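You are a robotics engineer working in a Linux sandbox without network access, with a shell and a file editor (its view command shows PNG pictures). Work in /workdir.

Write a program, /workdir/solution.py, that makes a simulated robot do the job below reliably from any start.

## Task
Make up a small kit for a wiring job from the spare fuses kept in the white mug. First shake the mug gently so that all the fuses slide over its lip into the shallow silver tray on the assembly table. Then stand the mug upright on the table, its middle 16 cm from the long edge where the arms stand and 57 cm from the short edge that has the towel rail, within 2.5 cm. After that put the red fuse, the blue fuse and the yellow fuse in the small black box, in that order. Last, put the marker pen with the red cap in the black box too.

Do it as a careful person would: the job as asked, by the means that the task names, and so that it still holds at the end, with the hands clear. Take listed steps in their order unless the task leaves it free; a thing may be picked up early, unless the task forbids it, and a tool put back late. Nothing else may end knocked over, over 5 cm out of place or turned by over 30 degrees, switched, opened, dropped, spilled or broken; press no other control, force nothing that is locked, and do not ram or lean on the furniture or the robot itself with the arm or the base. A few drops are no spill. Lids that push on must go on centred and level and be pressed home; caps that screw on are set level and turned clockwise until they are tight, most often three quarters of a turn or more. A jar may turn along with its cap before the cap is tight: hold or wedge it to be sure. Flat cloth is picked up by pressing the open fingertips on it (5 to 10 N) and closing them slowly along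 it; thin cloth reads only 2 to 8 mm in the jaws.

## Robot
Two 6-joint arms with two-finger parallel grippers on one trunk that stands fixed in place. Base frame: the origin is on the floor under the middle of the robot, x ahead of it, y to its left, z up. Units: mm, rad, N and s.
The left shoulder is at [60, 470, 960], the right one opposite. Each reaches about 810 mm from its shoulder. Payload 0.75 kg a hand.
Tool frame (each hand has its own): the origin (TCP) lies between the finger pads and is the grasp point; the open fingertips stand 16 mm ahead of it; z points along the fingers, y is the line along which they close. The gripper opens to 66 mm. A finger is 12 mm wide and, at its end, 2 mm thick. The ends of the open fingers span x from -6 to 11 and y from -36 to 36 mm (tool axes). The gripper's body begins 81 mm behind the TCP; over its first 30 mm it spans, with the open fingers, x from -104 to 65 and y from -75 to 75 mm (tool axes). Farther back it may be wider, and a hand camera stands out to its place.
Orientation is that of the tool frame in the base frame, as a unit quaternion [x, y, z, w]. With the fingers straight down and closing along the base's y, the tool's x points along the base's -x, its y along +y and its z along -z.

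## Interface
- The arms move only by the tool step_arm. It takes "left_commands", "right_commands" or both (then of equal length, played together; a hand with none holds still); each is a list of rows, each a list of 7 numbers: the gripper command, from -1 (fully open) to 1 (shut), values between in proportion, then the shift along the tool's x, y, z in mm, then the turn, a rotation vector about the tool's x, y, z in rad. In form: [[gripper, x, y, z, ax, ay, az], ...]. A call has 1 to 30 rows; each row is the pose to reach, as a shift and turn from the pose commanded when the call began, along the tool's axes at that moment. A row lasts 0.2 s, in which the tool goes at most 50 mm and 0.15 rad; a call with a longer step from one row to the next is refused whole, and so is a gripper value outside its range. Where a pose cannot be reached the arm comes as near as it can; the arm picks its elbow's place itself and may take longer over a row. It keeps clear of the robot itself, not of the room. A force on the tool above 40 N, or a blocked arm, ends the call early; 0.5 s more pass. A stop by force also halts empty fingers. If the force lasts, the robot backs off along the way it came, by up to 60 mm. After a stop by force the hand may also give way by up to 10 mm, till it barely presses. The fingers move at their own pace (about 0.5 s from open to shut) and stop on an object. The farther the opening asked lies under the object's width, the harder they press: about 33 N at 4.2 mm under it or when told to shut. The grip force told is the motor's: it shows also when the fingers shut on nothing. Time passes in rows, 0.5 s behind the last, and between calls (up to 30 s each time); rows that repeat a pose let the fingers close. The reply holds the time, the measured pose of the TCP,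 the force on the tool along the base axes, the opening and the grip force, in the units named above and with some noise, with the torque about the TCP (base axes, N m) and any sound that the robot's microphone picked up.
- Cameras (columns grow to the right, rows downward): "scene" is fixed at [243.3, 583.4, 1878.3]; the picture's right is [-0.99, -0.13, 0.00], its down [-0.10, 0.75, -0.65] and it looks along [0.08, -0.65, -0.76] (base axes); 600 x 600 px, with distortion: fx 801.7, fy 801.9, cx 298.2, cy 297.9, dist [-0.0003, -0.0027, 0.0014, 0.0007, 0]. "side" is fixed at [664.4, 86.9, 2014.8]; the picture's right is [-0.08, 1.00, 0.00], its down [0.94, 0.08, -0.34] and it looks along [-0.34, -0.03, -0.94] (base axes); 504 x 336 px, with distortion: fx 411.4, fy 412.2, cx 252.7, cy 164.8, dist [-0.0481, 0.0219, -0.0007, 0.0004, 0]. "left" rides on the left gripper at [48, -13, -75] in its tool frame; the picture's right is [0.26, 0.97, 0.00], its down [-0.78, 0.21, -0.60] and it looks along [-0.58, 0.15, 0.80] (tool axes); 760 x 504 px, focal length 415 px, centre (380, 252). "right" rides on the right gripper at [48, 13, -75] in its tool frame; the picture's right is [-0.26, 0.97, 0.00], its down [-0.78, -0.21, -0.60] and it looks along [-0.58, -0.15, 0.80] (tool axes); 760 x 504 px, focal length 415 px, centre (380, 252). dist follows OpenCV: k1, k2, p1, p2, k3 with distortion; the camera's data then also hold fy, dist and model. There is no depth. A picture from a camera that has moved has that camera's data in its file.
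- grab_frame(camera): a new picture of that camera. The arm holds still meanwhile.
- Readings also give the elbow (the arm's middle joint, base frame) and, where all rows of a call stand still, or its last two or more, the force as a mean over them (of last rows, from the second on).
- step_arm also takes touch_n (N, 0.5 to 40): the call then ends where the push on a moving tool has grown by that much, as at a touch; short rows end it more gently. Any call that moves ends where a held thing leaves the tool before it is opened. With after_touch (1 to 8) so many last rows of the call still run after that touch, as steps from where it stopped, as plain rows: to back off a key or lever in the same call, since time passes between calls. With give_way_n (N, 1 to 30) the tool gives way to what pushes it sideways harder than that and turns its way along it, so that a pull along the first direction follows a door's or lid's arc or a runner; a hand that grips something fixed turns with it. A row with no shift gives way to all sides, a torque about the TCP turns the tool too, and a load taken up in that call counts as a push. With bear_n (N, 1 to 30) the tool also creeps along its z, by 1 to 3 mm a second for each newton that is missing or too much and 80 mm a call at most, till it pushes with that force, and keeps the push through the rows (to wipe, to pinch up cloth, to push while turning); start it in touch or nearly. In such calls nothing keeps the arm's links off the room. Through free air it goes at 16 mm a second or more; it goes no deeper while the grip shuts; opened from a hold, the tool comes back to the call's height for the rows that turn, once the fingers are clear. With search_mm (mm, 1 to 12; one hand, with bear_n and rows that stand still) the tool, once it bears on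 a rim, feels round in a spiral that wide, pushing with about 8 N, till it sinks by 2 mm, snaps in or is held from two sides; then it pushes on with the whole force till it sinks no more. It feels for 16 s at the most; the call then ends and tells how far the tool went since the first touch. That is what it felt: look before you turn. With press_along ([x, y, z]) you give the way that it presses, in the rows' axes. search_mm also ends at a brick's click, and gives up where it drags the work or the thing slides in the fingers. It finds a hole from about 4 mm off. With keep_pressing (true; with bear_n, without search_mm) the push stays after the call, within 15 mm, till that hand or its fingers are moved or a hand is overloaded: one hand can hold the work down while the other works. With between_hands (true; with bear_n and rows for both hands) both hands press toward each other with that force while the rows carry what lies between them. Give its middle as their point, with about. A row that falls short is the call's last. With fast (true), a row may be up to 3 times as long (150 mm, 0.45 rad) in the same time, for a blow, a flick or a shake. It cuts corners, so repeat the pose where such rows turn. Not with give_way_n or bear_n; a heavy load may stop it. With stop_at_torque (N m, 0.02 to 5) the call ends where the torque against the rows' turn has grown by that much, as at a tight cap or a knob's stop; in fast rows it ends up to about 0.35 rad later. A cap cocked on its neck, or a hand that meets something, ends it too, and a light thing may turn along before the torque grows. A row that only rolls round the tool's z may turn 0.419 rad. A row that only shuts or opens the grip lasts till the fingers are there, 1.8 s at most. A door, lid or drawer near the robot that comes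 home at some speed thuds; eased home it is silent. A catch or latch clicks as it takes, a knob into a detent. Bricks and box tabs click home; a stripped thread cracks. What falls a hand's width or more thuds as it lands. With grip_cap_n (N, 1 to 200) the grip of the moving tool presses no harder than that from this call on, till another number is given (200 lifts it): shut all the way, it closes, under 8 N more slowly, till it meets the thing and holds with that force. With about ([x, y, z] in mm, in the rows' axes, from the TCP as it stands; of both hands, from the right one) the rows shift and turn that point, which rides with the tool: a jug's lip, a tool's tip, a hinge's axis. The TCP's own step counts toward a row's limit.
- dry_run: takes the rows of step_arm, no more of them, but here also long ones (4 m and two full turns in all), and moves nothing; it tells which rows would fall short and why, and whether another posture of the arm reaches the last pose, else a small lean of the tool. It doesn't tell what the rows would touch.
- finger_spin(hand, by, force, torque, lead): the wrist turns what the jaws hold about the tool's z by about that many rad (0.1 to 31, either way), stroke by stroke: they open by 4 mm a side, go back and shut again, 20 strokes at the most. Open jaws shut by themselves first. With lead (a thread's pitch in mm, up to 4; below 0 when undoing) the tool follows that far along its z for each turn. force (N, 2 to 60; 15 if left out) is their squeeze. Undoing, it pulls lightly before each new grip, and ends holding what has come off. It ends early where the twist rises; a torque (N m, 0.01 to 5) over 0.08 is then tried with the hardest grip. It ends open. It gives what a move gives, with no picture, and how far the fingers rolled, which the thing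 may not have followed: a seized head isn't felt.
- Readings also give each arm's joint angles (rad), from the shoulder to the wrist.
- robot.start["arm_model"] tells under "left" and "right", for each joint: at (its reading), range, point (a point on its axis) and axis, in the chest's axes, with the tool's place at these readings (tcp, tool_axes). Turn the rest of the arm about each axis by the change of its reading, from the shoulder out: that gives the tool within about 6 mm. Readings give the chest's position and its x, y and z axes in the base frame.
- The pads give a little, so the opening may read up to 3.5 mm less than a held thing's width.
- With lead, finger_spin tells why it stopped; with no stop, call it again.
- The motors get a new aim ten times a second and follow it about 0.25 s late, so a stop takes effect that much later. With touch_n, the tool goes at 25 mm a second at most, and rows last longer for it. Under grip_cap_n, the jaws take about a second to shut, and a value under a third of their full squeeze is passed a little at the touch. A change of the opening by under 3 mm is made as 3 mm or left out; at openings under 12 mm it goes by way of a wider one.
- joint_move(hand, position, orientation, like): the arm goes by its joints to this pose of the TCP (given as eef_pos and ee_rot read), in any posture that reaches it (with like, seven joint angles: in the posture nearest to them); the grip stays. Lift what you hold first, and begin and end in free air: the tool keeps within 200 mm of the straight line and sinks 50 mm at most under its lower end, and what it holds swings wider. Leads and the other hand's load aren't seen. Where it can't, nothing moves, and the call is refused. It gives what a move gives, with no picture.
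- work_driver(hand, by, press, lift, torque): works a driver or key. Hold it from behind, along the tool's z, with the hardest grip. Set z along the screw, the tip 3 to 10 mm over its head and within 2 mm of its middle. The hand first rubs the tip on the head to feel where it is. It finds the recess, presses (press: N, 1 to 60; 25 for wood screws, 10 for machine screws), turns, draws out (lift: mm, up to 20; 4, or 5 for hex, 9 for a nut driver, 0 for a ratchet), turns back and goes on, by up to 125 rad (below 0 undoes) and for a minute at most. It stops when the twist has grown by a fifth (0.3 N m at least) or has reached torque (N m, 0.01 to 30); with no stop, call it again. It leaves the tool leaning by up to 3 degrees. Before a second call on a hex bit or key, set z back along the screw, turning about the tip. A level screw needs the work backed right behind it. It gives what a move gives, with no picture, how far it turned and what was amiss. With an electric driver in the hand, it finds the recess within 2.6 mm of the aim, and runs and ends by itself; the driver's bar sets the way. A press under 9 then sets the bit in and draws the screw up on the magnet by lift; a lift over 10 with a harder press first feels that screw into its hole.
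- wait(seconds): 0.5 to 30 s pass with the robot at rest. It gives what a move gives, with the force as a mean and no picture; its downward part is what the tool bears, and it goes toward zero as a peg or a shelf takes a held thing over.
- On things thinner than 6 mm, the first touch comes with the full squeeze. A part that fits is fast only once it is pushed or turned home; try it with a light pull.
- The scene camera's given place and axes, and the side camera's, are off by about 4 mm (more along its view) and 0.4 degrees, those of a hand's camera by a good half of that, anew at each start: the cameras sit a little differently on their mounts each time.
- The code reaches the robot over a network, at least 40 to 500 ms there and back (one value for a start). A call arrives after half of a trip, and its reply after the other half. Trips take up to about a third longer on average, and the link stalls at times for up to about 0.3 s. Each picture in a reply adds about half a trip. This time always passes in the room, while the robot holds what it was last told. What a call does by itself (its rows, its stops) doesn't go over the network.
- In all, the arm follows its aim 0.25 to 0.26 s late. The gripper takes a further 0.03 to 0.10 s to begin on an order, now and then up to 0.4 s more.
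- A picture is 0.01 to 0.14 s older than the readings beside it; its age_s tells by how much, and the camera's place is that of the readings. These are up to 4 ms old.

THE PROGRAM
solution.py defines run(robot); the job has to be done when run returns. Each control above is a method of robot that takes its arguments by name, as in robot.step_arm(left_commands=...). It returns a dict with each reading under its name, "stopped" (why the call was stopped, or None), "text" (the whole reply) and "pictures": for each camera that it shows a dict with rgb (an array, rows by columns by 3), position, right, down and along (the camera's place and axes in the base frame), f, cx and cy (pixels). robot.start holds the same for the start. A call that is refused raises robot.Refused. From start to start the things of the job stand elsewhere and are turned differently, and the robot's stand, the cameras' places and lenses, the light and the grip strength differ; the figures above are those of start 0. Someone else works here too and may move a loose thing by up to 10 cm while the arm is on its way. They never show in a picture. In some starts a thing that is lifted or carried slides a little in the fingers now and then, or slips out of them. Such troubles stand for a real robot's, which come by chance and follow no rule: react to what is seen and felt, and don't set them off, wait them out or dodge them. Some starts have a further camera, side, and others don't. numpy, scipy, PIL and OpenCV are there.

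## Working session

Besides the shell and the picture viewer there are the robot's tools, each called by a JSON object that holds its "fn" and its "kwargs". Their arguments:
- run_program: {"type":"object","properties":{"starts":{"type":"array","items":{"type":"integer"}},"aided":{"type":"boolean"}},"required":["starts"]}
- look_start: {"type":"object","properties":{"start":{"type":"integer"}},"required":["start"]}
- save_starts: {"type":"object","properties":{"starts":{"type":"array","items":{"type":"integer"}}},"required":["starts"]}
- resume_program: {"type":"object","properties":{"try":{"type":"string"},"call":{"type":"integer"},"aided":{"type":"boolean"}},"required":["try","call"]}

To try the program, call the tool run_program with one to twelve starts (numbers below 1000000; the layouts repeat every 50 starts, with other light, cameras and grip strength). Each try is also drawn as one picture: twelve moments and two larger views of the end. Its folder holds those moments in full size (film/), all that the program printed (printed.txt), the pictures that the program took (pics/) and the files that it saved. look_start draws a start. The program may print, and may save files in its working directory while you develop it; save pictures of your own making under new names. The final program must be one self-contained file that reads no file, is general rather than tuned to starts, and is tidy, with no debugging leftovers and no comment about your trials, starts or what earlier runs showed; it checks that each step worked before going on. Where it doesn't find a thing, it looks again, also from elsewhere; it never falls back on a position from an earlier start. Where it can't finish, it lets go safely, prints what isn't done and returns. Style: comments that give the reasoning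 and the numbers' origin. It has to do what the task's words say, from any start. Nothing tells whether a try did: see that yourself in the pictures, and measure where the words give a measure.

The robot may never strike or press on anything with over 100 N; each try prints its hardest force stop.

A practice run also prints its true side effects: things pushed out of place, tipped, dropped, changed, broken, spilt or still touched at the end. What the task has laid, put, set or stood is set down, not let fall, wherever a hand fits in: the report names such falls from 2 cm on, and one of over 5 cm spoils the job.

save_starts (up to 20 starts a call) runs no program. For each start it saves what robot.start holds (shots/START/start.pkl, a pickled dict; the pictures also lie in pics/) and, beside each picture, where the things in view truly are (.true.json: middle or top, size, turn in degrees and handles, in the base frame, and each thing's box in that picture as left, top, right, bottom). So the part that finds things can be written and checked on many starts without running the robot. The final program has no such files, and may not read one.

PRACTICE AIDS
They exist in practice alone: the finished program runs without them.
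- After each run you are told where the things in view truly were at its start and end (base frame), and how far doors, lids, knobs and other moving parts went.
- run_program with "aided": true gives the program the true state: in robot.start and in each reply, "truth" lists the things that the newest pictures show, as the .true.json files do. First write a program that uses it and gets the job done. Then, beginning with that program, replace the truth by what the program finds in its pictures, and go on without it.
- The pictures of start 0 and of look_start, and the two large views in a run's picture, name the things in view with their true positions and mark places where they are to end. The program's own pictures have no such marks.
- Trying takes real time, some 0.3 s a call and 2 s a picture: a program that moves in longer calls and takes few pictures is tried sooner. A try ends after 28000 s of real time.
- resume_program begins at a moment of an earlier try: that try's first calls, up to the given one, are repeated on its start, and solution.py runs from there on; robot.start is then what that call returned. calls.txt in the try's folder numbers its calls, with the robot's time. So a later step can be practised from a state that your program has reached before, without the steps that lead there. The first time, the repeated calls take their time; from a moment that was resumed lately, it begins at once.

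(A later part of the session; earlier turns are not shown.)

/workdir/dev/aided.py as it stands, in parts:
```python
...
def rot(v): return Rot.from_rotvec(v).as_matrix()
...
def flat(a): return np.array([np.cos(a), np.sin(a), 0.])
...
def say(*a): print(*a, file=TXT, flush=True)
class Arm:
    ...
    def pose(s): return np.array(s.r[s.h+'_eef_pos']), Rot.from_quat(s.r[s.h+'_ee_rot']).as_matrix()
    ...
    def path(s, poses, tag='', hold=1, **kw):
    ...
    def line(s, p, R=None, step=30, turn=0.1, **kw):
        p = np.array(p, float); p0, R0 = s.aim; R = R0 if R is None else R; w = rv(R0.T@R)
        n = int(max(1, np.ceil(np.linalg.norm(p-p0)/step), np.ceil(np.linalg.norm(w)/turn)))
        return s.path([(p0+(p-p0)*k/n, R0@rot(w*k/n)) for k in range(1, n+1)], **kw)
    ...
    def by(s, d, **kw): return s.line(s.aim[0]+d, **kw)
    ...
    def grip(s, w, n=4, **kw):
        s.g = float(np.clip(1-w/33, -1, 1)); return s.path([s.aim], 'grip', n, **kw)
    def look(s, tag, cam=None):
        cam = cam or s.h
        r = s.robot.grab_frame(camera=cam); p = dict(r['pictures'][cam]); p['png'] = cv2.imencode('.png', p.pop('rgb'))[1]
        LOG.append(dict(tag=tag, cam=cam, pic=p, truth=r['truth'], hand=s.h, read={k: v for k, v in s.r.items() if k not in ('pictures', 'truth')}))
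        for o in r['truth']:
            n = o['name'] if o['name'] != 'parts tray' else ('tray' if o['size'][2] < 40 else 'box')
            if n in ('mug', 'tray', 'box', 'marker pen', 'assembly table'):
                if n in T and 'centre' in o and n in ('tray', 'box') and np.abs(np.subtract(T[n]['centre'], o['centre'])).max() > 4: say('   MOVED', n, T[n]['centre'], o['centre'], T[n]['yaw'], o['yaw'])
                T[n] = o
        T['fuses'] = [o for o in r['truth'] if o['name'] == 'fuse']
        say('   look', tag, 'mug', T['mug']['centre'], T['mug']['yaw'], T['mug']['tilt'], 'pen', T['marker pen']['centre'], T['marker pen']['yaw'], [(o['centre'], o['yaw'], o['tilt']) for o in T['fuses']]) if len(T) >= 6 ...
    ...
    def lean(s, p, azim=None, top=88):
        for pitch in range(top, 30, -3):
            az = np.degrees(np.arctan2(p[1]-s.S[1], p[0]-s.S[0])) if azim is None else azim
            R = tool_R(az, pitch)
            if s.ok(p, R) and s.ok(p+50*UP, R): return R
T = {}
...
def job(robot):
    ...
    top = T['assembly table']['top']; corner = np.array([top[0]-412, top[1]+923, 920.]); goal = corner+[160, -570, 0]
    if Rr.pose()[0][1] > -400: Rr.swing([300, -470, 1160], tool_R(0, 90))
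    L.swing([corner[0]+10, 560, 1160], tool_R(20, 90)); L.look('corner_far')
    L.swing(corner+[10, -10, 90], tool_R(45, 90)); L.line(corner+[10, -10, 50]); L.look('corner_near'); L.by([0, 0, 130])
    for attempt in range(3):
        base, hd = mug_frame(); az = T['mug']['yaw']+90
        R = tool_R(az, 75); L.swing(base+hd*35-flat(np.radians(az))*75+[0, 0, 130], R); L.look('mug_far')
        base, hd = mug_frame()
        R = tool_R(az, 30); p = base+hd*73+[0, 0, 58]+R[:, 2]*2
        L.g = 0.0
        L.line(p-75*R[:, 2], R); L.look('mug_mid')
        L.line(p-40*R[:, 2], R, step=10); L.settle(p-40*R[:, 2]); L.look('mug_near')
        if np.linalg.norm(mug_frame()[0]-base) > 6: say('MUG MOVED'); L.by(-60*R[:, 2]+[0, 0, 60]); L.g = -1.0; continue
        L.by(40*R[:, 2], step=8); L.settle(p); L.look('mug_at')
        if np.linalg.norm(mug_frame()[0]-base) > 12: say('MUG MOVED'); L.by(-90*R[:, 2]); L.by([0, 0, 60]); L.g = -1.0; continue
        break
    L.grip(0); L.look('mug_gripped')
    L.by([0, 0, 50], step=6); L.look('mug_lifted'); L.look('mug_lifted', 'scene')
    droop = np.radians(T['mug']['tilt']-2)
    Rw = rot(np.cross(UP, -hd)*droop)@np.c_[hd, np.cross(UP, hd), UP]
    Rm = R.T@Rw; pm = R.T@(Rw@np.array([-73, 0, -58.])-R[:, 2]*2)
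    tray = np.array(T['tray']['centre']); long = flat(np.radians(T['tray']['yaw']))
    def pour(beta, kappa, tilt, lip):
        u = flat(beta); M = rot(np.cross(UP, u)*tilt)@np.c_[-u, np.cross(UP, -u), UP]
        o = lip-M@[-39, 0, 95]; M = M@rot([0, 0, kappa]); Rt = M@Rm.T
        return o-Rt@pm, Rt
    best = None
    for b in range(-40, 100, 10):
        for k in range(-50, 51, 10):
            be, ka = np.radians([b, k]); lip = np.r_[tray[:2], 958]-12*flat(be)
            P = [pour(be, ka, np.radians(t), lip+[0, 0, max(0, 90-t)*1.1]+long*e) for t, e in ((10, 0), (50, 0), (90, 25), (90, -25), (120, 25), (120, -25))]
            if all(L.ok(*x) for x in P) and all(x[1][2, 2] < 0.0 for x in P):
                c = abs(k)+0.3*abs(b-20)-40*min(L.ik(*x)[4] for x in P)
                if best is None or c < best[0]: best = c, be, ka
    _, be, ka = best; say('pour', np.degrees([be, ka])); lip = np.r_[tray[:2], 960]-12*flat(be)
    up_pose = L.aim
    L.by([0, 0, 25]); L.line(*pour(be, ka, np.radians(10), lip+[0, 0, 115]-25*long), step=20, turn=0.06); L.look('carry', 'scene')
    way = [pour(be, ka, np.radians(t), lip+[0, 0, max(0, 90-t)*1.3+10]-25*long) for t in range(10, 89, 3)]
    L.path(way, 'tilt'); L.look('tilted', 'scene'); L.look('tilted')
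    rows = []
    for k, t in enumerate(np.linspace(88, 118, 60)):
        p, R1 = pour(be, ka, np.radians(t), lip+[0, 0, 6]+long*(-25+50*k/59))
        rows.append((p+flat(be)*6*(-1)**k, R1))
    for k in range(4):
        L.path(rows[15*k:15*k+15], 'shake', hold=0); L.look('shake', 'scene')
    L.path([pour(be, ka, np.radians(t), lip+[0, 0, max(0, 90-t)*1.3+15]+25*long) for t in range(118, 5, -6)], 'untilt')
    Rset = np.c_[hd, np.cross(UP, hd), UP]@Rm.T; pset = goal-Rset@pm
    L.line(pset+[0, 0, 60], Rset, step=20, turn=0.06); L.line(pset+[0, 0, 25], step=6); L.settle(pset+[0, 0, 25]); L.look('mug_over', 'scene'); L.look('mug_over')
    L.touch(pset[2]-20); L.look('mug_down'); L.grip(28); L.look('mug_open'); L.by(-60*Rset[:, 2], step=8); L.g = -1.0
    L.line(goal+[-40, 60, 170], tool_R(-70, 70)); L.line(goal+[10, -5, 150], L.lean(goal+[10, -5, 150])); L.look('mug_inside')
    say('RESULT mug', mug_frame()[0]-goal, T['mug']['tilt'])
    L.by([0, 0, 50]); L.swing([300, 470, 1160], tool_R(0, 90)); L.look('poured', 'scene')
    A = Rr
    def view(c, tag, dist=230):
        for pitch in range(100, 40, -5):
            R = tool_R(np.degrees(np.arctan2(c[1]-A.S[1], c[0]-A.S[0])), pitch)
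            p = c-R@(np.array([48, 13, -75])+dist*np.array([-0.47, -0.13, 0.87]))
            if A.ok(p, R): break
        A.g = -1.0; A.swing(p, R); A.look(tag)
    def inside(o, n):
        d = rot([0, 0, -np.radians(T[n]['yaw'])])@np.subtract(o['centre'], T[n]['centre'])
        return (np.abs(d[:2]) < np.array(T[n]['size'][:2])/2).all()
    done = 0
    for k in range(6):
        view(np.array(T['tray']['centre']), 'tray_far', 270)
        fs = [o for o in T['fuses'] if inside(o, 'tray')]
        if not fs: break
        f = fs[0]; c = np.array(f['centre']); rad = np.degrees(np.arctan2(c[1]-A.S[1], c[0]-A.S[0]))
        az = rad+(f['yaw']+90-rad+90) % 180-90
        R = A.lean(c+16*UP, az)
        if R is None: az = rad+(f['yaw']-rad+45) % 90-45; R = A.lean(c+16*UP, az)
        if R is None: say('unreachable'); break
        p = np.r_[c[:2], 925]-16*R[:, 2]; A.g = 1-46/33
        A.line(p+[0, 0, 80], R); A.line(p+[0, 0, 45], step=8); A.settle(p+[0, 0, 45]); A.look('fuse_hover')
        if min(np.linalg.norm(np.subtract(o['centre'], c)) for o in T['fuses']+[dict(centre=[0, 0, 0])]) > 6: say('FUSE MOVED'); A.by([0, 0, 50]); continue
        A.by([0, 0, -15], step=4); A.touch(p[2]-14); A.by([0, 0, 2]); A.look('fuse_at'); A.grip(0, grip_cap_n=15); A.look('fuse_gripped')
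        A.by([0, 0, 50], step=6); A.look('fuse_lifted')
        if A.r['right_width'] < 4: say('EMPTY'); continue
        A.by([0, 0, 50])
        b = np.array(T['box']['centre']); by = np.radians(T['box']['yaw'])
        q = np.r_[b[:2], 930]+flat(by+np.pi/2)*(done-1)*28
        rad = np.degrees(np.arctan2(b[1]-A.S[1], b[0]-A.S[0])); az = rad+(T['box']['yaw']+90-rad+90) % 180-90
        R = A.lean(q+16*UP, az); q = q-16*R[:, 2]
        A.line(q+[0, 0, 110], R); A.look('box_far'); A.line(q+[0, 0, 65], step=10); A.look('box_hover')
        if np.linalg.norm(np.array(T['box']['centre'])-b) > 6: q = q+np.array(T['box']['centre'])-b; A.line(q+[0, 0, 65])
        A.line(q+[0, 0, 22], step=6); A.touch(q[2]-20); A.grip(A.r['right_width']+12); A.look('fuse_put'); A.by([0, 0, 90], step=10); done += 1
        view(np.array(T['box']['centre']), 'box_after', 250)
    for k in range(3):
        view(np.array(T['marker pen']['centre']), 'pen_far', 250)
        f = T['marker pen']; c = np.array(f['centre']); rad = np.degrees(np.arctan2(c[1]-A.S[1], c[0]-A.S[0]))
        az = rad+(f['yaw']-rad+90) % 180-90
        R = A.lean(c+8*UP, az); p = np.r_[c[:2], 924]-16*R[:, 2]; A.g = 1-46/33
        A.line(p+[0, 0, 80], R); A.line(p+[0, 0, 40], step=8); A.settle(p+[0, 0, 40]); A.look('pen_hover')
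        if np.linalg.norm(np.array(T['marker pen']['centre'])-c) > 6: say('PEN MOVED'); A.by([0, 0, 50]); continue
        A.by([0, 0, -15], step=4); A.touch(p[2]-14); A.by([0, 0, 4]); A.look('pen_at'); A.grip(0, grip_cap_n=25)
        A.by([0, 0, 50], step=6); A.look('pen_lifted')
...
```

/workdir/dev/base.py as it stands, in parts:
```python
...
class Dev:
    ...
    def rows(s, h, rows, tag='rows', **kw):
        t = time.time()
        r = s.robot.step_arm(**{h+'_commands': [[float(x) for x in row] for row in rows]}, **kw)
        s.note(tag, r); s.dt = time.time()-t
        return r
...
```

View /workdir/v/a.png

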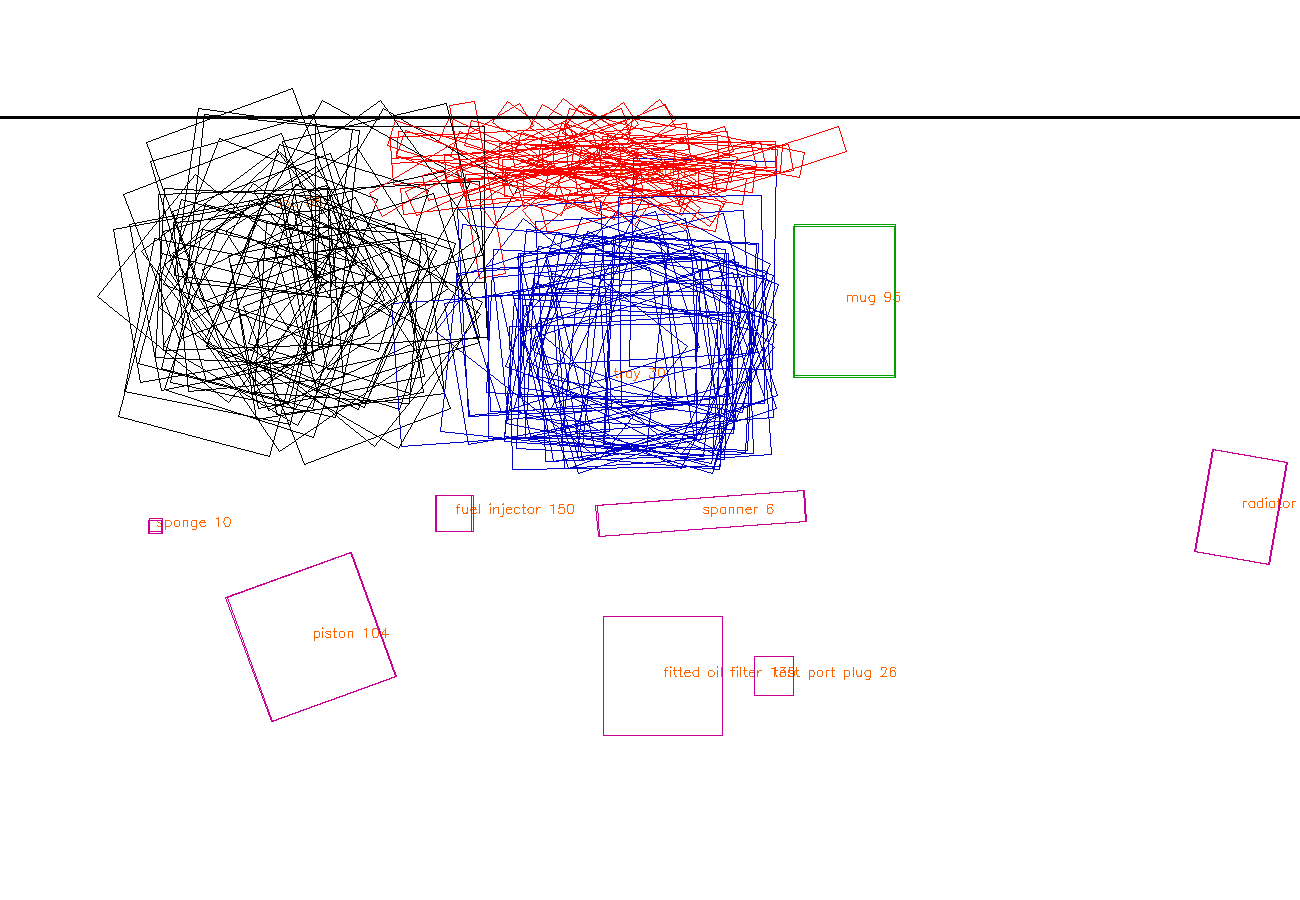

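```bash
cd /workdir && python3 - <<'E'
s=open('dev/aided.py').read()
s=s.replace("""L.g = 0.0
""","""L.g = 1-28/33
""").replace("p = base+hd*73+[0, 0, 58]+R[:, 2]*2","p = base+hd*73+[0, 0, 56]-R[:, 2]*2").replace("Rw@np.array([-73, 0, -58.])-R[:, 2]*2","Rw@np.array([-73, 0, -56.])+R[:, 2]*2")
s=s.replace("lip+[0, 0, max(0, 90-t)*1.1]+long*e","lip+[0, 0, lift(t)]+long*e").replace("lip+[0, 0, max(0, 90-t)*1.3+10]-25*long","lip+[0, 0, lift(t)]-25*long").replace("lip+[0, 0, max(0, 90-t)*1.3+15]+25*long","lip+[0, 0, lift(t)+25]+25*long").replace("lip+[0, 0, 115]-25*long","lip+[0, 0, lift(10)]-25*long")
s=s.replace("    best = None\n","    def lift(t): return 95*max(0, np.cos(np.radians(t)))+np.interp(t, [75, 92], [40, 6])\n    best = None\n")
s=s.replace("-12*flat(be)","-25*flat(be)")
s=s.replace("L.path(rows[15*k:15*k+15], 'shake', hold=0); L.look('shake', 'scene')","L.path(rows[15*k:15*k+15], 'shake', hold=0); L.look('shake', 'scene'); pred()")
s=s.replace("    up_pose = L.aim\n","""    def pred():
        p, Rt = L.pose(); M = Rt@Rm; o = p+Rt@pm
        say('   PRED centre', o+M@[19, 0, 47.5], 'tilt', round(np.degrees(np.arccos(M[2, 2])), 1), 'true', T['mug']['centre'], T['mug']['tilt'], 'lip', o+M@rot([0, 0, -ka])@[-39, 0, 95])
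    pred()
""")
s=s.replace("L.look('carry', 'scene')","L.look('carry', 'scene'); pred()").replace("L.look('mug_over', 'scene');","L.look('mug_over', 'scene'); pred();")
s=s.replace("    L.path([pour(be, ka, np.radians(t), lip+[0, 0, lift(t)+25]","    say('   LANDED', [(np.round(rot([0,0,-be])@(np.array(o['centre'])-np.r_[lip[:2],0]-25*flat(be))), o['yaw'], o['tilt']) for o in T['fuses']])\n    L.by([0, 0, 30])\n    L.path([pour(be, ka, np.radians(t), lip+[0, 0, lift(t)+25]")
s=s.replace("L.grip(28); L.look('mug_open')","L.grip(0, 6, grip_cap_n=4); L.look('mug_soft'); L.by([0, 0, -3]); L.grip(22, grip_cap_n=200); L.look('mug_open')")
s=s.replace("for k in range(6):\n        view","for k in range(5):\n        view").replace("f = fs[0];","f = max(fs, key=lambda o: o['centre'][2]-3*fails.get(tuple(np.round(np.array(o['centre'])/10)), 0)); key = tuple(np.round(np.array(f['centre'])/10)); fails[key] = fails.get(key, 0)+1;").replace("    done = 0\n","    done = 0; fails = {}\n")
s=s.replace("p = np.r_[c[:2], 925]-16*R[:, 2]; A.g = 1-46/33\n        A.line(p+[0, 0, 80], R); A.line(p+[0, 0, 45]","p = np.r_[c[:2], 925]-16*R[:, 2]; A.g = 1-42/33\n        A.line(p+[0, 0, 80], R); A.line(p+[0, 0, 45]")
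s=s.replace("A.look('fuse_gripped')","pass").replace("(done-1)*28","(done-1)*34")
s=s.replace("        view(np.array(T['box']['centre']), 'box_after', 250)\n    for","        if done == 3: view(np.array(T['box']['centre']), 'box_after', 250); break\n    for")
s=s.replace("if n in T and 'centre' in o and n in ('tray', 'box') and","if n in T and 'centre' in o and (n in ('tray', 'box') or (n == 'marker pen' and tag not in ('pen_lifted', 'penbox_far', 'penbox_hover', 'pen_down', 'box_after'))) and")
s=s.replace("A.line(q+[0, 0, 110], R); A.look('box_far')","A.line(q+[0, 0, 110], R); A.look('box_far'); done or A.look('box_far', 'scene')")
s=s.replace("L.line(goal+[10, -5, 150], L.lean(goal+[10, -5, 150])); L.look('mug_inside')","L.look('mug_after')")
open('dev/aided2.py','w').write(s); open('solution.py','w').write(s)
E
python3 -c "import ast;ast.parse(open('/workdir/solution.py').read())"
```

```text
(no output)
```

{"fn": "run_program", "kwargs": {"starts": [0,1,2,4,5,6,17,34], "aided": true}}

```text
start 0: the program ran to its end; ended at 34 s after 22 calls; force stops 0; side effects: mug is still touched; picture: runs/011_start0/film.png
truly, at the start (base frame, mm): mug middle [462.0, 80.0, 967.0], turned 180.0 degrees; parts tray middle [520.0, -98.0, 935.0], turned -94.0 degrees; assembly table top [732.0, -273.0, 920.0], turned -90.0 degrees; fuse middle [482.0, 68.0, 931.0], turned -90.0 degrees; parts tray middle [389.0, -360.0, 947.0], turned -6.0 degrees; fuse middle [482.0, 95.0, 943.0], turned -98.0 degrees; marker pen middle [365.0, -116.0, 929.0], turned 88.0 degrees; radiator cap middle [620.0, 385.0, 935.0], turned -10.0 degrees; cap tester pump handle middle [706.0, 470.0, 1063.0], turned to -0.0 degrees (shut 0.0, open 35.0); fuel injector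 middle [625.0, -220.0, 995.0], turned -90.0 degrees
truly, at the end (base frame, mm): mug middle [464.0, 77.0, 986.0], turned -176.0 degrees; parts tray middle [520.0, -98.0, 935.0], turned -94.0 degrees; assembly table top [732.0, -273.0, 920.0], turned -90.0 degrees; fuse middle [480.0, 66.0, 947.0], turned -87.0 degrees; parts tray middle [389.0, -360.0, 947.0], turned -6.0 degrees; fuse middle [480.0, 94.0, 960.0], turned -94.0 degrees; marker pen middle [365.0, -116.0, 929.0], turned 88.0 degrees; spanner middle [625.0, -30.0, 923.0], turned -86.0 degrees; test port plug middle [750.0, 25.0, 973.0], turned -90.0 degrees; fitted oil filter middle [750.0, -60.0, 1028.0], turned -90.0 degrees; fuel injector middle [625.0, -220.0, 995.0], turned -90.0 degrees; radiator cap middle [620.0, 385.0, 935.0], turned -10.0 degrees; tappet middle [715.0, -150.0, 947.0], turned -90.0 degrees; sponge middle [635.0, -450.0, 936.0]; tappet middle [711.0, -195.0, 947.0], turned -90.0 degrees; tappet middle [707.0, -240.0, 947.0], turned -90.0 degrees
truly, parts that move: cap tester pump handle turns from 0 (shut) to 35 (open) degrees: -0 at the start, -0 to -0 on the way, -0 at the end; cap tester bleed button slides from 0 (shut) to 6 (open) mm: -0 at the start, -0 to -0 on the way, -0 at the end; ring filer crank turns from 0 (shut) to 360 (open) degrees: 0 at the start, 0 to 0 on the way, 0 at the end
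ecent call last):
  File "solution.py", line 204, in run
    try: job(robot)
         ~~~^^^^^^^
  File "solution.py", line 126, in job
    _, be, ka = best; say('pour', np.degrees([be, ka])); lip = np.r_[tray[:2], 960]-25*flat(be)
    ^^^^^^^^^
TypeError: cannot unpack non-iterable NoneType object

start 1: the program ran to its end; ended at 34 s after 24 calls; force stops 0; side effects: mug is still touched; picture: runs/011_start1/film.png
truly, at the start (base frame, mm): mug middle [412.0, 30.0, 967.0], turned 180.0 degrees; parts tray middle [477.0, -122.0, 935.0], turned 92.0 degrees; assembly table top [682.0, -323.0, 920.0], turned -90.0 degrees; fuse middle [432.0, 18.0, 931.0], turned -90.0 degrees; parts tray middle [406.0, -349.0, 947.0], turned 73.0 degrees; fuse middle [432.0, 45.0, 943.0], turned -98.0 degrees; marker pen middle [292.0, -158.0, 929.0], turned -84.0 degrees; cap tester pump handle middle [656.0, 420.0, 1063.0], turned to -0.0 degrees (shut 0.0, open 35.0); radiator cap middle [570.0, 335.0, 935.0], turned -10.0 degrees; fuel injector middle [575.0, -270.0, 995.0], turned -90.0 degrees; cap tester bleed button middle [634.0, 464.0, 941.0], slid to -0.0 (shut 0.0, open 6.0); spanner middle [575.0, -80.0, 923.0], turned -86.0 degrees
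truly, at the end (base frame, mm): mug middle [415.0, 29.0, 989.0], turned 179.0 degrees; parts tray middle [477.0, -122.0, 935.0], turned 92.0 degrees; assembly table top [682.0, -323.0, 920.0], turned -90.0 degrees; fuse middle [430.0, 17.0, 949.0], turned -92.0 degrees; parts tray middle [406.0, -349.0, 947.0], turned 73.0 degrees; fuse middle [433.0, 45.0, 962.0], turned -98.0 degrees; marker pen middle [292.0, -158.0, 929.0], turned -84.0 degrees; spanner middle [575.0, -80.0, 923.0], turned -86.0 degrees; test port plug middle [700.0, -25.0, 973.0], turned -90.0 degrees; sponge middle [585.0, -500.0, 936.0]; fitted oil filter middle [700.0, -110.0, 1028.0], turned -90.0 degrees; radiator cap middle [570.0, 335.0, 935.0], turned -10.0 degrees; fuel injector middle [575.0, -270.0, 995.0], turned -90.0 degrees; tappet middle [665.0, -200.0, 947.0], turned -90.0 degrees; ring filer crank middle [762.0, 93.0, 995.0], turned to 0.0 degrees (shut 0.0, open 360.0); tappet middle [661.0, -245.0, 947.0], turned -90.0 degrees
truly, parts that move: cap tester pump handle turns from 0 (shut) to 35 (open) degrees: -0 at the start, -0 to -0 on the way, -0 at the end; cap tester bleed button slides from 0 (shut) to 6 (open) mm: -0 at the start, -0 to -0 on the way, -0 at the end; ring filer crank turns from 0 (shut) to 360 (open) degrees: 0 at the start, 0 to 0 on the way, 0 at the end
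ecent call last):
  File "solution.py", line 204, in run
    try: job(robot)
         ~~~^^^^^^^
  File "solution.py", line 126, in job
    _, be, ka = best; say('pour', np.degrees([be, ka])); lip = np.r_[tray[:2], 960]-25*flat(be)
    ^^^^^^^^^
TypeError: cannot unpack non-iterable NoneType object

start 2: the program ran to its end; ended at 306 s after 167 calls; force stops 0; side effects: none; picture: runs/011_start2/film.png
truly, at the start (base frame, mm): mug middle [412.0, 130.0, 967.0], turned -180.0 degrees; parts tray middle [383.0, 21.0, 935.0], turned 179.0 degrees; assembly table top [682.0, -223.0, 920.0], turned -90.0 degrees; fuse middle [432.0, 118.0, 931.0], turned -90.0 degrees; parts tray middle [387.0, -331.0, 947.0], turned 92.0 degrees; fuse middle [432.0, 145.0, 943.0], turned -98.0 degrees; marker pen middle [327.0, -144.0, 929.0], turned -83.0 degrees; radiator cap middle [570.0, 435.0, 935.0], turned -10.0 degrees; sponge middle [585.0, -400.0, 936.0]; cap tester pump handle middle [656.0, 520.0, 1063.0], turned to -0.0 degrees (shut 0.0, open 35.0); cap tester bleed button middle [634.0, 564.0, 941.0], slid to -0.0 (shut 0.0, open 6.0); fuel injector middle [575.0, -170.0, 995.0], turned -90.0 degrees
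truly, at the end (base frame, mm): mug middle [420.0, 133.0, 967.0], turned -175.0 degrees; parts tray middle [385.0, 22.0, 935.0], turned 179.0 degrees; assembly table top [682.0, -223.0, 920.0], turned -90.0 degrees; fuse middle [424.0, -328.0, 928.0], turned -174.0 degrees; parts tray middle [387.0, -330.0, 947.0], turned 92.0 degrees; fuse middle [388.0, -330.0, 928.0], turned 96.0 degrees; fuse middle [355.0, -332.0, 928.0], turned 95.0 degrees; marker pen middle [388.0, -326.0, 941.0], turned -126.0 degrees; radiator cap middle [570.0, 435.0, 935.0], turned -10.0 degrees; sponge middle [585.0, -400.0, 936.0]; cap tester pump handle middle [656.0, 520.0, 1063.0], turned to -0.0 degrees (shut 0.0, open 35.0); cap tester bleed button middle [634.0, 564.0, 941.0], slid to -0.0 (shut 0.0, open 6.0); fuel injector middle [575.0, -170.0, 995.0], turned -90.0 degrees
truly, parts that move: cap tester pump handle turns from 0 (shut) to 35 (open) degrees: -0 at the start, -0 to -0 on the way, -0 at the end; cap tester bleed button slides from 0 (shut) to 6 (open) mm: -0 at the start, -0 to -0 on the way, -0 at the end; ring filer crank turns from 0 (shut) to 360 (open) degrees: 0 at the start, 0 to 0 on the way, 0 at the end

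start 4: the program ran to its end; ended at 301 s after 203 calls; force stops 2, the hardest at 40 N; side effects: none; picture: runs/011_start4/film.png
truly, at the start (base frame, mm): mug middle [412.0, 130.0, 967.0], turned -180.0 degrees; parts tray middle [462.0, -25.0, 935.0], turned -71.0 degrees; assembly table top [682.0, -223.0, 920.0], turned -90.0 degrees; fuse middle [432.0, 118.0, 931.0], turned -90.0 degrees; parts tray middle [398.0, -315.0, 947.0], turned 106.0 degrees; fuse middle [432.0, 145.0, 943.0], turned -98.0 degrees; marker pen middle [307.0, -24.0, 929.0], turned -125.0 degrees; radiator cap middle [570.0, 435.0, 935.0], turned -10.0 degrees; sponge middle [585.0, -400.0, 936.0]; cap tester pump handle middle [656.0, 520.0, 1063.0], turned to -0.0 degrees (shut 0.0, open 35.0); cap tester bleed button middle [634.0, 564.0, 941.0], slid to -0.0 (shut 0.0, open 6.0); fuel injector middle [575.0, -170.0, 995.0], turned -90.0 degrees
truly, at the end (base frame, mm): mug middle [408.0, 206.0, 967.0], turned -141.0 degrees; parts tray middle [498.0, 2.0, 935.0], turned -81.0 degrees; assembly table top [682.0, -223.0, 920.0], turned -90.0 degrees; fuse middle [429.0, -308.0, 928.0], turned -67.0 degrees; parts tray middle [399.0, -315.0, 947.0], turned 106.0 degrees; fuse middle [524.0, -48.0, 928.0], turned 6.0 degrees; fuse middle [394.0, -322.0, 928.0], turned -164.0 degrees; marker pen middle [402.0, -316.0, 941.0], turned -116.0 degrees; radiator cap middle [570.0, 435.0, 935.0], turned -10.0 degrees; sponge middle [585.0, -400.0, 936.0]; fuel injector middle [575.0, -170.0, 995.0], turned -90.0 degrees
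truly, parts that move: cap tester pump handle turns from 0 (shut) to 35 (open) degrees: -0 at the start, -0 to -0 on the way, -0 at the end; cap tester bleed button slides from 0 (shut) to 6 (open) mm: -0 at the start, -0 to -0 on the way, -0 at the end; ring filer crank turns from 0 (shut) to 360 (open) degrees: 0 at the start, 0 to 0 on the way, 0 at the end

start 5: the program ran to its end; ended at 30 s after 22 calls; force stops 0; side effects: mug is still touched; picture: runs/011_start5/film.png
truly, at the start (base frame, mm): mug middle [462.0, 130.0, 967.0], turned -180.0 degrees; parts tray middle [470.0, -75.0, 935.0], turned 108.0 degrees; assembly table top [732.0, -223.0, 920.0], turned -90.0 degrees; fuse middle [482.0, 118.0, 931.0], turned -90.0 degrees; parts tray middle [464.0, -280.0, 947.0], turned -65.0 degrees; fuse middle [482.0, 143.0, 936.0], turned -90.0 degrees; fuse middle [482.0, 145.0, 943.0], turned -98.0 degrees; marker pen middle [348.0, -147.0, 929.0], turned -96.0 degrees; sponge middle [635.0, -400.0, 936.0]
truly, at the end (base frame, mm): mug middle [460.0, 132.0, 984.0], turned -177.0 degrees; parts tray middle [470.0, -75.0, 935.0], turned 108.0 degrees; assembly table top [732.0, -223.0, 920.0], turned -90.0 degrees; fuse middle [472.0, 123.0, 943.0], turned -88.0 degrees; parts tray middle [464.0, -280.0, 947.0], turned -65.0 degrees; fuse middle [475.0, 150.0, 958.0], turned -92.0 degrees; marker pen middle [348.0, -147.0, 929.0], turned -96.0 degrees; spanner middle [625.0, 20.0, 923.0], turned -86.0 degrees; test port plug middle [750.0, 75.0, 973.0], turned -90.0 degrees; fitted oil filter middle [750.0, -10.0, 1028.0], turned -90.0 degrees; fuel injector middle [625.0, -170.0, 995.0], turned -90.0 degrees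; radiator cap middle [620.0, 435.0, 935.0], turned -10.0 degrees; tappet middle [715.0, -100.0, 947.0], turned -90.0 degrees; ring filer crank middle [812.0, 193.0, 995.0], turned to 0.0 degrees (shut 0.0, open 360.0); sponge middle [635.0, -400.0, 936.0]; tappet middle [711.0, -145.0, 947.0], turned -90.0 degrees
truly, parts that move: cap tester pump handle turns from 0 (shut) to 35 (open) degrees: -0 at the start, -0 to -0 on the way, -0 at the end; cap tester bleed button slides from 0 (shut) to 6 (open) mm: -0 at the start, -0 to -0 on the way, -0 at the end; ring filer crank turns from 0 (shut) to 360 (open) degrees: 0 at the start, 0 to 0 on the way, 0 at the end
ecent call last):
  File "solution.py", line 204, in run
    try: job(robot)
         ~~~^^^^^^^
  File "solution.py", line 126, in job
    _, be, ka = best; say('pour', np.degrees([be, ka])); lip = np.r_[tray[:2], 960]-25*flat(be)
    ^^^^^^^^^
TypeError: cannot unpack non-iterable NoneType object

start 6: the program ran to its end; ended at 231 s after 165 calls; force stops 4, the hardest at 40 N; side effects: none; picture: runs/011_start6/film.png
truly, at the start (base frame, mm): mug middle [412.0, 130.0, 967.0], turned -180.0 degrees; parts tray middle [440.0, -55.0, 935.0], turned -84.0 degrees; assembly table top [682.0, -223.0, 920.0], turned -90.0 degrees; fuse middle [432.0, 118.0, 931.0], turned -90.0 degrees; parts tray middle [415.0, -250.0, 947.0], turned -18.0 degrees; fuse middle [432.0, 143.0, 936.0], turned -90.0 degrees; fuse middle [432.0, 145.0, 943.0], turned -98.0 degrees; marker pen middle [296.0, -27.0, 929.0], turned 94.0 degrees; sponge middle [585.0, -400.0, 936.0]; spanner middle [575.0, 20.0, 923.0], turned -86.0 degrees; fuel injector middle [575.0, -170.0, 995.0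], turned -90.0 degrees
truly, at the end (base frame, mm): mug middle [409.0, 135.0, 967.0], turned -175.0 degrees; parts tray middle [440.0, -55.0, 935.0], turned -83.0 degrees; assembly table top [682.0, -223.0, 920.0], turned -90.0 degrees; fuse middle [444.0, -39.0, 928.0], turned -75.0 degrees; parts tray middle [416.0, -250.0, 947.0], turned -19.0 degrees; fuse middle [441.0, -94.0, 928.0], turned -131.0 degrees; fuse middle [453.0, -2.0, 928.0], turned -114.0 degrees; marker pen middle [423.0, -250.0, 933.0], turned 24.0 degrees; radiator cap middle [570.0, 435.0, 935.0], turned -10.0 degrees; sponge middle [585.0, -400.0, 936.0]; fuel injector middle [575.0, -170.0, 995.0], turned -90.0 degrees
truly, parts that move: cap tester pump handle turns from 0 (shut) to 35 (open) degrees: -0 at the start, -0 to -0 on the way, -0 at the end; cap tester bleed button slides from 0 (shut) to 6 (open) mm: -0 at the start, -0 to -0 on the way, -0 at the end; ring filer crank turns from 0 (shut) to 360 (open) degrees: 0 at the start, 0 to 0 on the way, 0 at the end

start 17: the program ran to its end; ended at 35 s after 23 calls; force stops 0; side effects: mug is still touched; picture: runs/011_start17/film.png
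truly, at the start (base frame, mm): mug middle [512.0, 130.0, 967.0], turned -180.0 degrees; parts tray middle [558.0, -14.0, 935.0], turned 175.0 degrees; assembly table top [783.0, -223.0, 920.0], turned -90.0 degrees; fuse middle [532.0, 118.0, 931.0], turned -90.0 degrees; parts tray middle [451.0, -207.0, 947.0], turned -31.0 degrees; fuse middle [532.0, 145.0, 943.0], turned -98.0 degrees; marker pen middle [410.0, -23.0, 929.0], turned -71.0 degrees; sponge middle [685.0, -400.0, 936.0]
truly, at the end (base frame, mm): mug middle [504.0, 127.0, 977.0], turned -179.0 degrees; parts tray middle [558.0, -14.0, 935.0], turned 175.0 degrees; assembly table top [783.0, -223.0, 920.0], turned -90.0 degrees; fuse middle [516.0, 116.0, 936.0], turned -89.0 degrees; parts tray middle [451.0, -207.0, 947.0], turned -31.0 degrees; fuse middle [519.0, 144.0, 949.0], turned -94.0 degrees; marker pen middle [410.0, -23.0, 929.0], turned -71.0 degrees; spanner middle [675.0, 20.0, 923.0], turned -86.0 degrees; test port plug middle [800.0, 75.0, 973.0], turned -90.0 degrees; fuel injector middle [675.0, -170.0, 995.0], turned -90.0 degrees; fitted oil filter middle [800.0, -10.0, 1028.0], turned -90.0 degrees; tappet middle [765.0, -100.0, 947.0], turned -90.0 degrees; ring filer crank middle [862.0, 193.0, 995.0], turned to 0.0 degrees (shut 0.0, open 360.0); tappet middle [761.0, -145.0, 947.0], turned -90.0 degrees; tappet middle [757.0, -190.0, 947.0], turned -90.0 degrees; sponge middle [685.0, -400.0, 936.0]
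truly, parts that move: cap tester bleed button slides from 0 (shut) to 6 (open) mm: -0 at the start, -0 to -0 on the way, -0 at the end; ring filer crank turns from 0 (shut) to 360 (open) degrees: 0 at the start, 0 to 0 on the way, 0 at the end
ecent call last):
  File "solution.py", line 204, in run
    try: job(robot)
         ~~~^^^^^^^
  File "solution.py", line 126, in job
    _, be, ka = best; say('pour', np.degrees([be, ka])); lip = np.r_[tray[:2], 960]-25*flat(be)
    ^^^^^^^^^
TypeError: cannot unpack non-iterable NoneType object

start 34: the program ran to its end; ended at 35 s after 23 calls; force stops 0; side effects: mug is still touched; picture: runs/011_start34/film.png
truly, at the start (base frame, mm): mug middle [562.0, 180.0, 967.0], turned -180.0 degrees; parts tray middle [567.0, 22.0, 935.0], turned -76.0 degrees; assembly table top [832.0, -173.0, 920.0], turned -90.0 degrees; fuse middle [582.0, 168.0, 931.0], turned -90.0 degrees; parts tray middle [581.0, -200.0, 947.0], turned -83.0 degrees; fuse middle [582.0, 193.0, 936.0], turned -90.0 degrees; fuse middle [582.0, 195.0, 943.0], turned -98.0 degrees; marker pen middle [450.0, -45.0, 929.0], turned 75.0 degrees
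truly, at the end (base frame, mm): mug middle [567.0, 176.0, 986.0], turned -176.0 degrees; parts tray middle [567.0, 22.0, 935.0], turned -76.0 degrees; assembly table top [832.0, -173.0, 920.0], turned -90.0 degrees; fuse middle [583.0, 165.0, 948.0], turned -87.0 degrees; parts tray middle [581.0, -200.0, 947.0], turned -83.0 degrees; fuse middle [582.0, 190.0, 952.0], turned -85.0 degrees; fuse middle [584.0, 193.0, 960.0], turned -94.0 degrees; marker pen middle [450.0, -45.0, 929.0], turned 75.0 degrees; spanner middle [725.0, 70.0, 923.0], turned -86.0 degrees; test port plug middle [850.0, 125.0, 973.0], turned -90.0 degrees; fitted oil filter middle [850.0, 40.0, 1028.0], turned -90.0 degrees; fuel injector middle [725.0, -120.0, 995.0], turned -90.0 degrees; radiator cap middle [720.0, 485.0, 935.0], turned -10.0 degrees; tappet middle [815.0, -50.0, 947.0], turned -90.0 degrees; ring filer crank middle [912.0, 243.0, 995.0], turned to 0.0 degrees (shut 0.0, open 360.0); tappet middle [811.0, -95.0, 947.0], turned -90.0 degrees
truly, parts that move: cap tester pump handle turns from 0 (shut) to 35 (open) degrees: -0 at the start, -0 to -0 on the way, -0 at the end; cap tester bleed button slides from 0 (shut) to 6 (open) mm: -0 at the start, -0 to -0 on the way, -0 at the end; ring filer crank turns from 0 (shut) to 360 (open) degrees: 0 at the start, 0 to 0 on the way, 0 at the end
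ecent call last):
  File "solution.py", line 204, in run
    try: job(robot)
         ~~~^^^^^^^
  File "solution.py", line 126, in job
    _, be, ka = best; say('pour', np.degrees([be, ka])); lip = np.r_[tray[:2], 960]-25*flat(be)
    ^^^^^^^^^
TypeError: cannot unpack non-iterable NoneType object
```

```bash
cd /workdir; ls runs
```

```text
004_start3
005_start3
006_start3
007_start3
008_start3
009_start3
010_start3
011_start0
011_start1
011_start17
011_start2
011_start34
011_start4
011_start5
011_start6
```

```bash
cd /workdir && for s in 2 4 6; do echo "== $s"; grep -E "pour|PRED|LANDED|MOVED|EMPTY|RESULT|stopped|unreach|left the|leaves" runs/011_start$s/log.txt | sed -E 's/stopped in row ([0-9]+) \((left|right) hand\): the force on the tool/ROW\1/; s/changed by as much.*/touch/' | cut -c1-230; done; for s in 0 1 5 17 34; do grep -E "PRED|MOVED" runs/011_start$s/log.txt; done
```

```text
== 2
pour [30. 20.]
   PRED centre [410.5 130.8 986.5] tilt 11.6 true [415.0, 130.0, 988.0] 11 lip [ 474.5  116.2 1021.5]
   PRED centre [ 333.8  -27.4 1045.1] tilt 9.8 true [332.0, -32.0, 1039.0] 12 lip [ 386.4    9.5 1082.4]
   PRED centre [ 347.2  -14.7 1016.6] tilt 93.6 true [354.0, -18.0, 1020.0] 94 lip [381.6  13.5 957. ]
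   PRED centre [ 333.6  -15.1 1019.7] tilt 101.5 true [340.0, -19.0, 1023.0] 102 lip [360.2   9.1 954.6]
   PRED centre [ 337.4   -4.7 1027.3] tilt 108.5 true [344.0, -8.0, 1030.0] 109 lip [357.   15.3 958.4]
   PRED centre [ 324.3   -5.5 1029.2] tilt 116.5 true [331.0, -10.0, 1032.0] 117 lip [335.3   9.8 957.2]
   LANDED [(array([ 61.,  -3., 928.]), -142.0, 180), (array([-21.,   0., 928.]), -171.0, 180), (array([ 25., -20., 928.]), 77.0, 0)]
   PRED centre [411.2 130.2 991. ] tilt 0.5 true [417.0, 132.0, 992.0] 4 lip [ 467.1  116.5 1038.2]
l touch    t   85.2 at [356.8 130.4 976. ] lag [0. 0. 0.] F [-1.8 -2.  -3.9] w 10.1 27.5 ROW8 touch
RESULT mug [8.9 4.7 0. ] 0
   look poured mug [420.0, 133.0, 967.0] -175.0 0 pen [327.0, -144.0, 929.0] -83.0 [([437.0, 49.0, 928.0], -142.0, 180), ([365.0, 11.0, 928.0], -171.0, 180), ([415.0, 16.0, 928.0], 77.0, 0)]
r touch    t  123.8 at [430.5  44.5 943.4] lag [0. 0. 0.] F [ 0.4  0.8 -0.5] w 41.8 0.1 ROW7 touch
r touch    t  148.1 at [ 420.  -329.5  951.1] lag [0. 0. 0.] F [-5.7 -3.3 -3.9] w 31.3 14.3 ROW7 touch
r touch    t  172.6 at [367.2   8.8 941.6] lag [0. 0. 0.] F [10.7 14.6  8.2] w 41.8 0.4 ROW12 touch
r touch    t  197.5 at [ 386.3 -330.7  940.7] lag [0. 0. 0.] F [-0.7 -2.1 -1.4] w 28.1 13.2 ROW9 touch
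r touch    t  221.2 at [406.1  19.5 942.9] lag [0. 0. 0.] F [2.2 5.1 1.8] w 41.8 0.0 ROW2 touch
r touch    t  244.1 at [ 355.4 -332.2  942.3] lag [0. 0. 0.] F [ 1.4  0.4 -4. ] w 28.4 13.7 ROW5 touch
r touch    t  270.1 at [ 329.2 -146.   936.8] lag [0. 0. 0.] F [2.8 2.4 4. ] w 46.4 1.6 ROW9 touch
r touch    t  294.5 at [ 387.3 -329.3  950.4] lag [0. 0. 0.] F [1.6 0.3 0.8] w 15.8 22.7 ROW19 touch
== 4
pour [30. 20.]
   PRED centre [410.9 129.4 985.8] tilt 11.7 true [410.0, 127.0, 987.0] 11 lip [ 474.9  115.1 1020.7]
   PRED centre [ 379.3  -49.6 1044.4] tilt 10.1 true [376.0, -56.0, 1045.0] 11 lip [ 432.1  -12.7 1081.5]
   PRED centre [ 407.6  -48.2 1013.2] tilt 93.8 true [411.0, -53.0, 1014.0] 94 lip [441.6 -19.7 953.5]
   PRED centre [ 411.7  -58.8 1020. ] tilt 101.2 true [415.0, -63.0, 1021.0] 101 lip [438.7 -34.3 955.2]
   PRED centre [ 431.2  -61.2 1021.8] tilt 109.2 true [435.0, -66.0, 1023.0] 109 lip [449.9 -41.2 952.6]
   PRED centre [ 436.9  -75.7 1024.6] tilt 116.8 true [440.0, -80.0, 1025.0] 117 lip [447.5 -60.5 952.6]
   LANDED [(array([ 33.,   3., 932.]), -66.0, 168), (array([ 15., -54., 932.]), 12.0, 12), (array([  4., -15., 928.]), -100.0, 180)]
l untilt   t   60.7 at [ 362.5 -145.8 1061. ] lag [0. 0. 0.] F [-11.3  31.6 -13.3] w 10.4 24.3 ROW20 passed its limit at 40 N (the readings are from after the stop); the commanded pose is now the measured one ['stops so far: 1, th
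l          t   61.9 at [ 363.7 -136.  1023.3] lag [0. 0. 0.] F [-9.6 30.1 -9.2] w 10.1 23.9 ROW3 passed its limit at 40 N (the readings are from after the stop); the commanded pose is now the measured one ['stops so far: 2, the ha
   MOVED tray [462.0, -25.0, 935.0] [499.0, 3.0, 935.0] -71.0 -80.0
   PRED centre [389.6 171.6 981.4] tilt 16.3 true [386.0, 167.0, 984.0] 20 lip [ 447.6  205.1 1013.7]
l touch    t   77.9 at [357.  134.1 995.1] lag [0. 0. 0.] F [ 0.5  0.7 -2.9] w 10.1 24.2 ROW5 touch
RESULT mug [-7.2 88.   0. ] 0
   look poured mug [408.0, 206.0, 967.0] -141.0 0 pen [307.0, -24.0, 929.0] -125.0 [([527.0, 17.0, 932.0], -76.0, 168), ([527.0, -45.0, 932.0], 6.0, 15), ([505.0, -11.0, 928.0], -109.0, 180)]
r touch    t  109.5 at [515.4  13.6 944.1] lag [0. 0. 0.] F [-10.5 -15.3  -3.3] w 42.1 0.0 ROW7 touch
r touch    t  128.7 at [ 429.4 -305.9  956.8] lag [0. 0. 0.] F [-10.4  -4.5  -5.2] w 28.9 13.7 ROW5 touch
r touch    t  148.6 at [526.1 -56.6 960.4] lag [0. 0. 0.] F [-16.1  -8.6  -4.1] w 41.9 0.5 ROW7 touch
EMPTY
r touch    t  170.0 at [526.6 -56.2 962.5] lag [0. 0. 0.] F [-21.6 -12.3  -5.1] w 41.9 0.0 ROW7 touch
EMPTY
r touch    t  191.9 at [500.9 -16.5 947.7] lag [0. 0. 0.] F [6.6 5.4 1.4] w 41.6 0.0 ROW9 touch
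r touch    t  210.7 at [ 394.  -318.2  951.2] lag [0. 0. 0.] F [-5.6 -2.1 -4.4] w 31.2 13.1 ROW7 touch
r touch    t  229.7 at [525.7 -57.2 960.6] lag [0. 0. 0.] F [-9.9 -6.6 -2.6] w 41.1 0.1 ROW7 touch
EMPTY
r touch    t  250.3 at [308.2 -23.2 963.1] lag [0. 0. 0.] F [3.1 3.5 0.5] w 44.7 0.0 ROW3 touch
EMPTY
r touch    t  270.0 at [307.3 -23.9 937.9] lag [0. 0. 0.] F [-2.9 -4.4 -2.6] w 45.8 0.1 ROW13 touch
r touch    t  291.8 at [ 402.  -316.1  950.3] lag [0. 0. 0.] F [-0.9 -0.3 -0.6] w 15.6 24.6 ROW18 touch
== 6
pour [30. 10.]
   PRED centre [405.1 130.3 983.2] tilt 23.0 true [405.0, 130.0, 983.0] 24 lip [ 476.5  123.4 1004.4]
   PRED centre [ 360.4  -75.7 1049.4] tilt 10.4 true [350.0, -88.0, 1053.0] 14 lip [ 415.3  -40.  1085.7]
   PRED centre [ 385.7  -73.3 1022.5] tilt 94.4 true [390.0, -76.0, 1021.0] 96 lip [421.  -48.3 961.4]
   PRED centre [ 387.7  -86.5 1027. ] tilt 101.8 true [391.0, -90.0, 1025.0] 104 lip [415.9 -65.8 960.9]
   PRED centre [ 404.4  -90.1 1029.7] tilt 109.3 true [408.0, -93.0, 1026.0] 111 lip [424.6 -73.6 959.6]
   PRED centre [ 407.3 -103.4 1033.1] tilt 116.8 true [411.0, -107.0, 1029.0] 119 lip [419.4 -91.5 960.2]
   LANDED [(array([  9.,  -4., 933.]), -76.0, 159), (array([ -6., -31., 928.]), -133.0, 180), (array([ 26.,  23., 928.]), -70.0, 0)]
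   PRED centre [410.5 130.2 992.7] tilt 0.5 true [408.0, 129.0, 991.0] 7 lip [ 468.   124.  1040.1]
l touch    t   69.8 at [356.7 131.7 978.8] lag [0. 0. 0.] F [-0.9 -2.7 -4.6] w 9.9 22.4 ROW8 touch
RESULT mug [-2.1  6.7  0. ] 0
   look poured mug [409.0, 135.0, 967.0] -175.0 0 pen [296.0, -27.0, 929.0] 94.0 [([450.0, -54.0, 933.0], -76.0, 159), ([450.0, -85.0, 928.0], -133.0, 180), ([451.0, -22.0, 928.0], -70.0, 0)]
r          t   92.0 at [447.  -53.9 959.7] lag [0. 0. 0.] F [ -9.3 -10.   -4.8] w 41.9 0.1 ROW6 passed its limit at 40 N (the readings are from after the stop); the commanded pose is now the measured one ['stops so far: 1, the har
r touch    t   98.7 at [450.1 -54.4 948.5] lag [0. 0. 0.] F [-12.1 -14.5  -6. ] w 41.9 0.2 ROW5 touch
EMPTY
r          t  111.3 at [442.7 -41.6 971.5] lag [0. 0. 0.] F [-10.8 -13.1  -6. ] w 41.9 0.0 ROW6 passed its limit at 40 N (the readings are from after the stop); the commanded pose is now the measured one ['stops so far: 2, the har
r touch    t  118.0 at [440.8 -40.4 949.1] lag [0. 0. 0.] F [-15.5 -17.8  -8.2] w 41.9 0.0 ROW5 touch
EMPTY
r          t  132.6 at [449.2 -80.2 971.3] lag [0. 0. 0.] F [-2.6 -2.  -0.8] w 41.9 0.1 ROW6 passed its limit at 40 N (the readings are from after the stop); the commanded pose is now the measured one ['stops so far: 3, the hardes
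r          t  136.3 at [450.1 -81.4 966.1] lag [0. 0. 0.] F [-19.3 -20.7  -9.9] w 41.9 0.1 ROW5 passed its limit at 40 N (the readings are from after the stop); the commanded pose is now the measured one ['stops so far: 4, the har
r touch    t  139.0 at [450.5 -80.9 940.9] lag [0. 0. 0.] F [-2.5 -1.9  0.2] w 41.6 0.0 ROW4 touch
EMPTY
r touch    t  161.3 at [441.6 -93.5 952.4] lag [0. 0. 0.] F [-9.2 -8.5 -6. ] w 41.9 0.0 ROW4 touch
EMPTY
r touch    t  181.3 at [451.7  -7.  956.1] lag [0. 0. 0.] F [20.2 21.8  4.5] w 42.2 0.1 ROW3 touch
EMPTY
r touch    t  222.8 at [ 414.5 -248.4  956.6] lag [0. 0. 0.] F [-7.3 -3.8 -4. ] w 15.7 22.5 ROW18 touch
```

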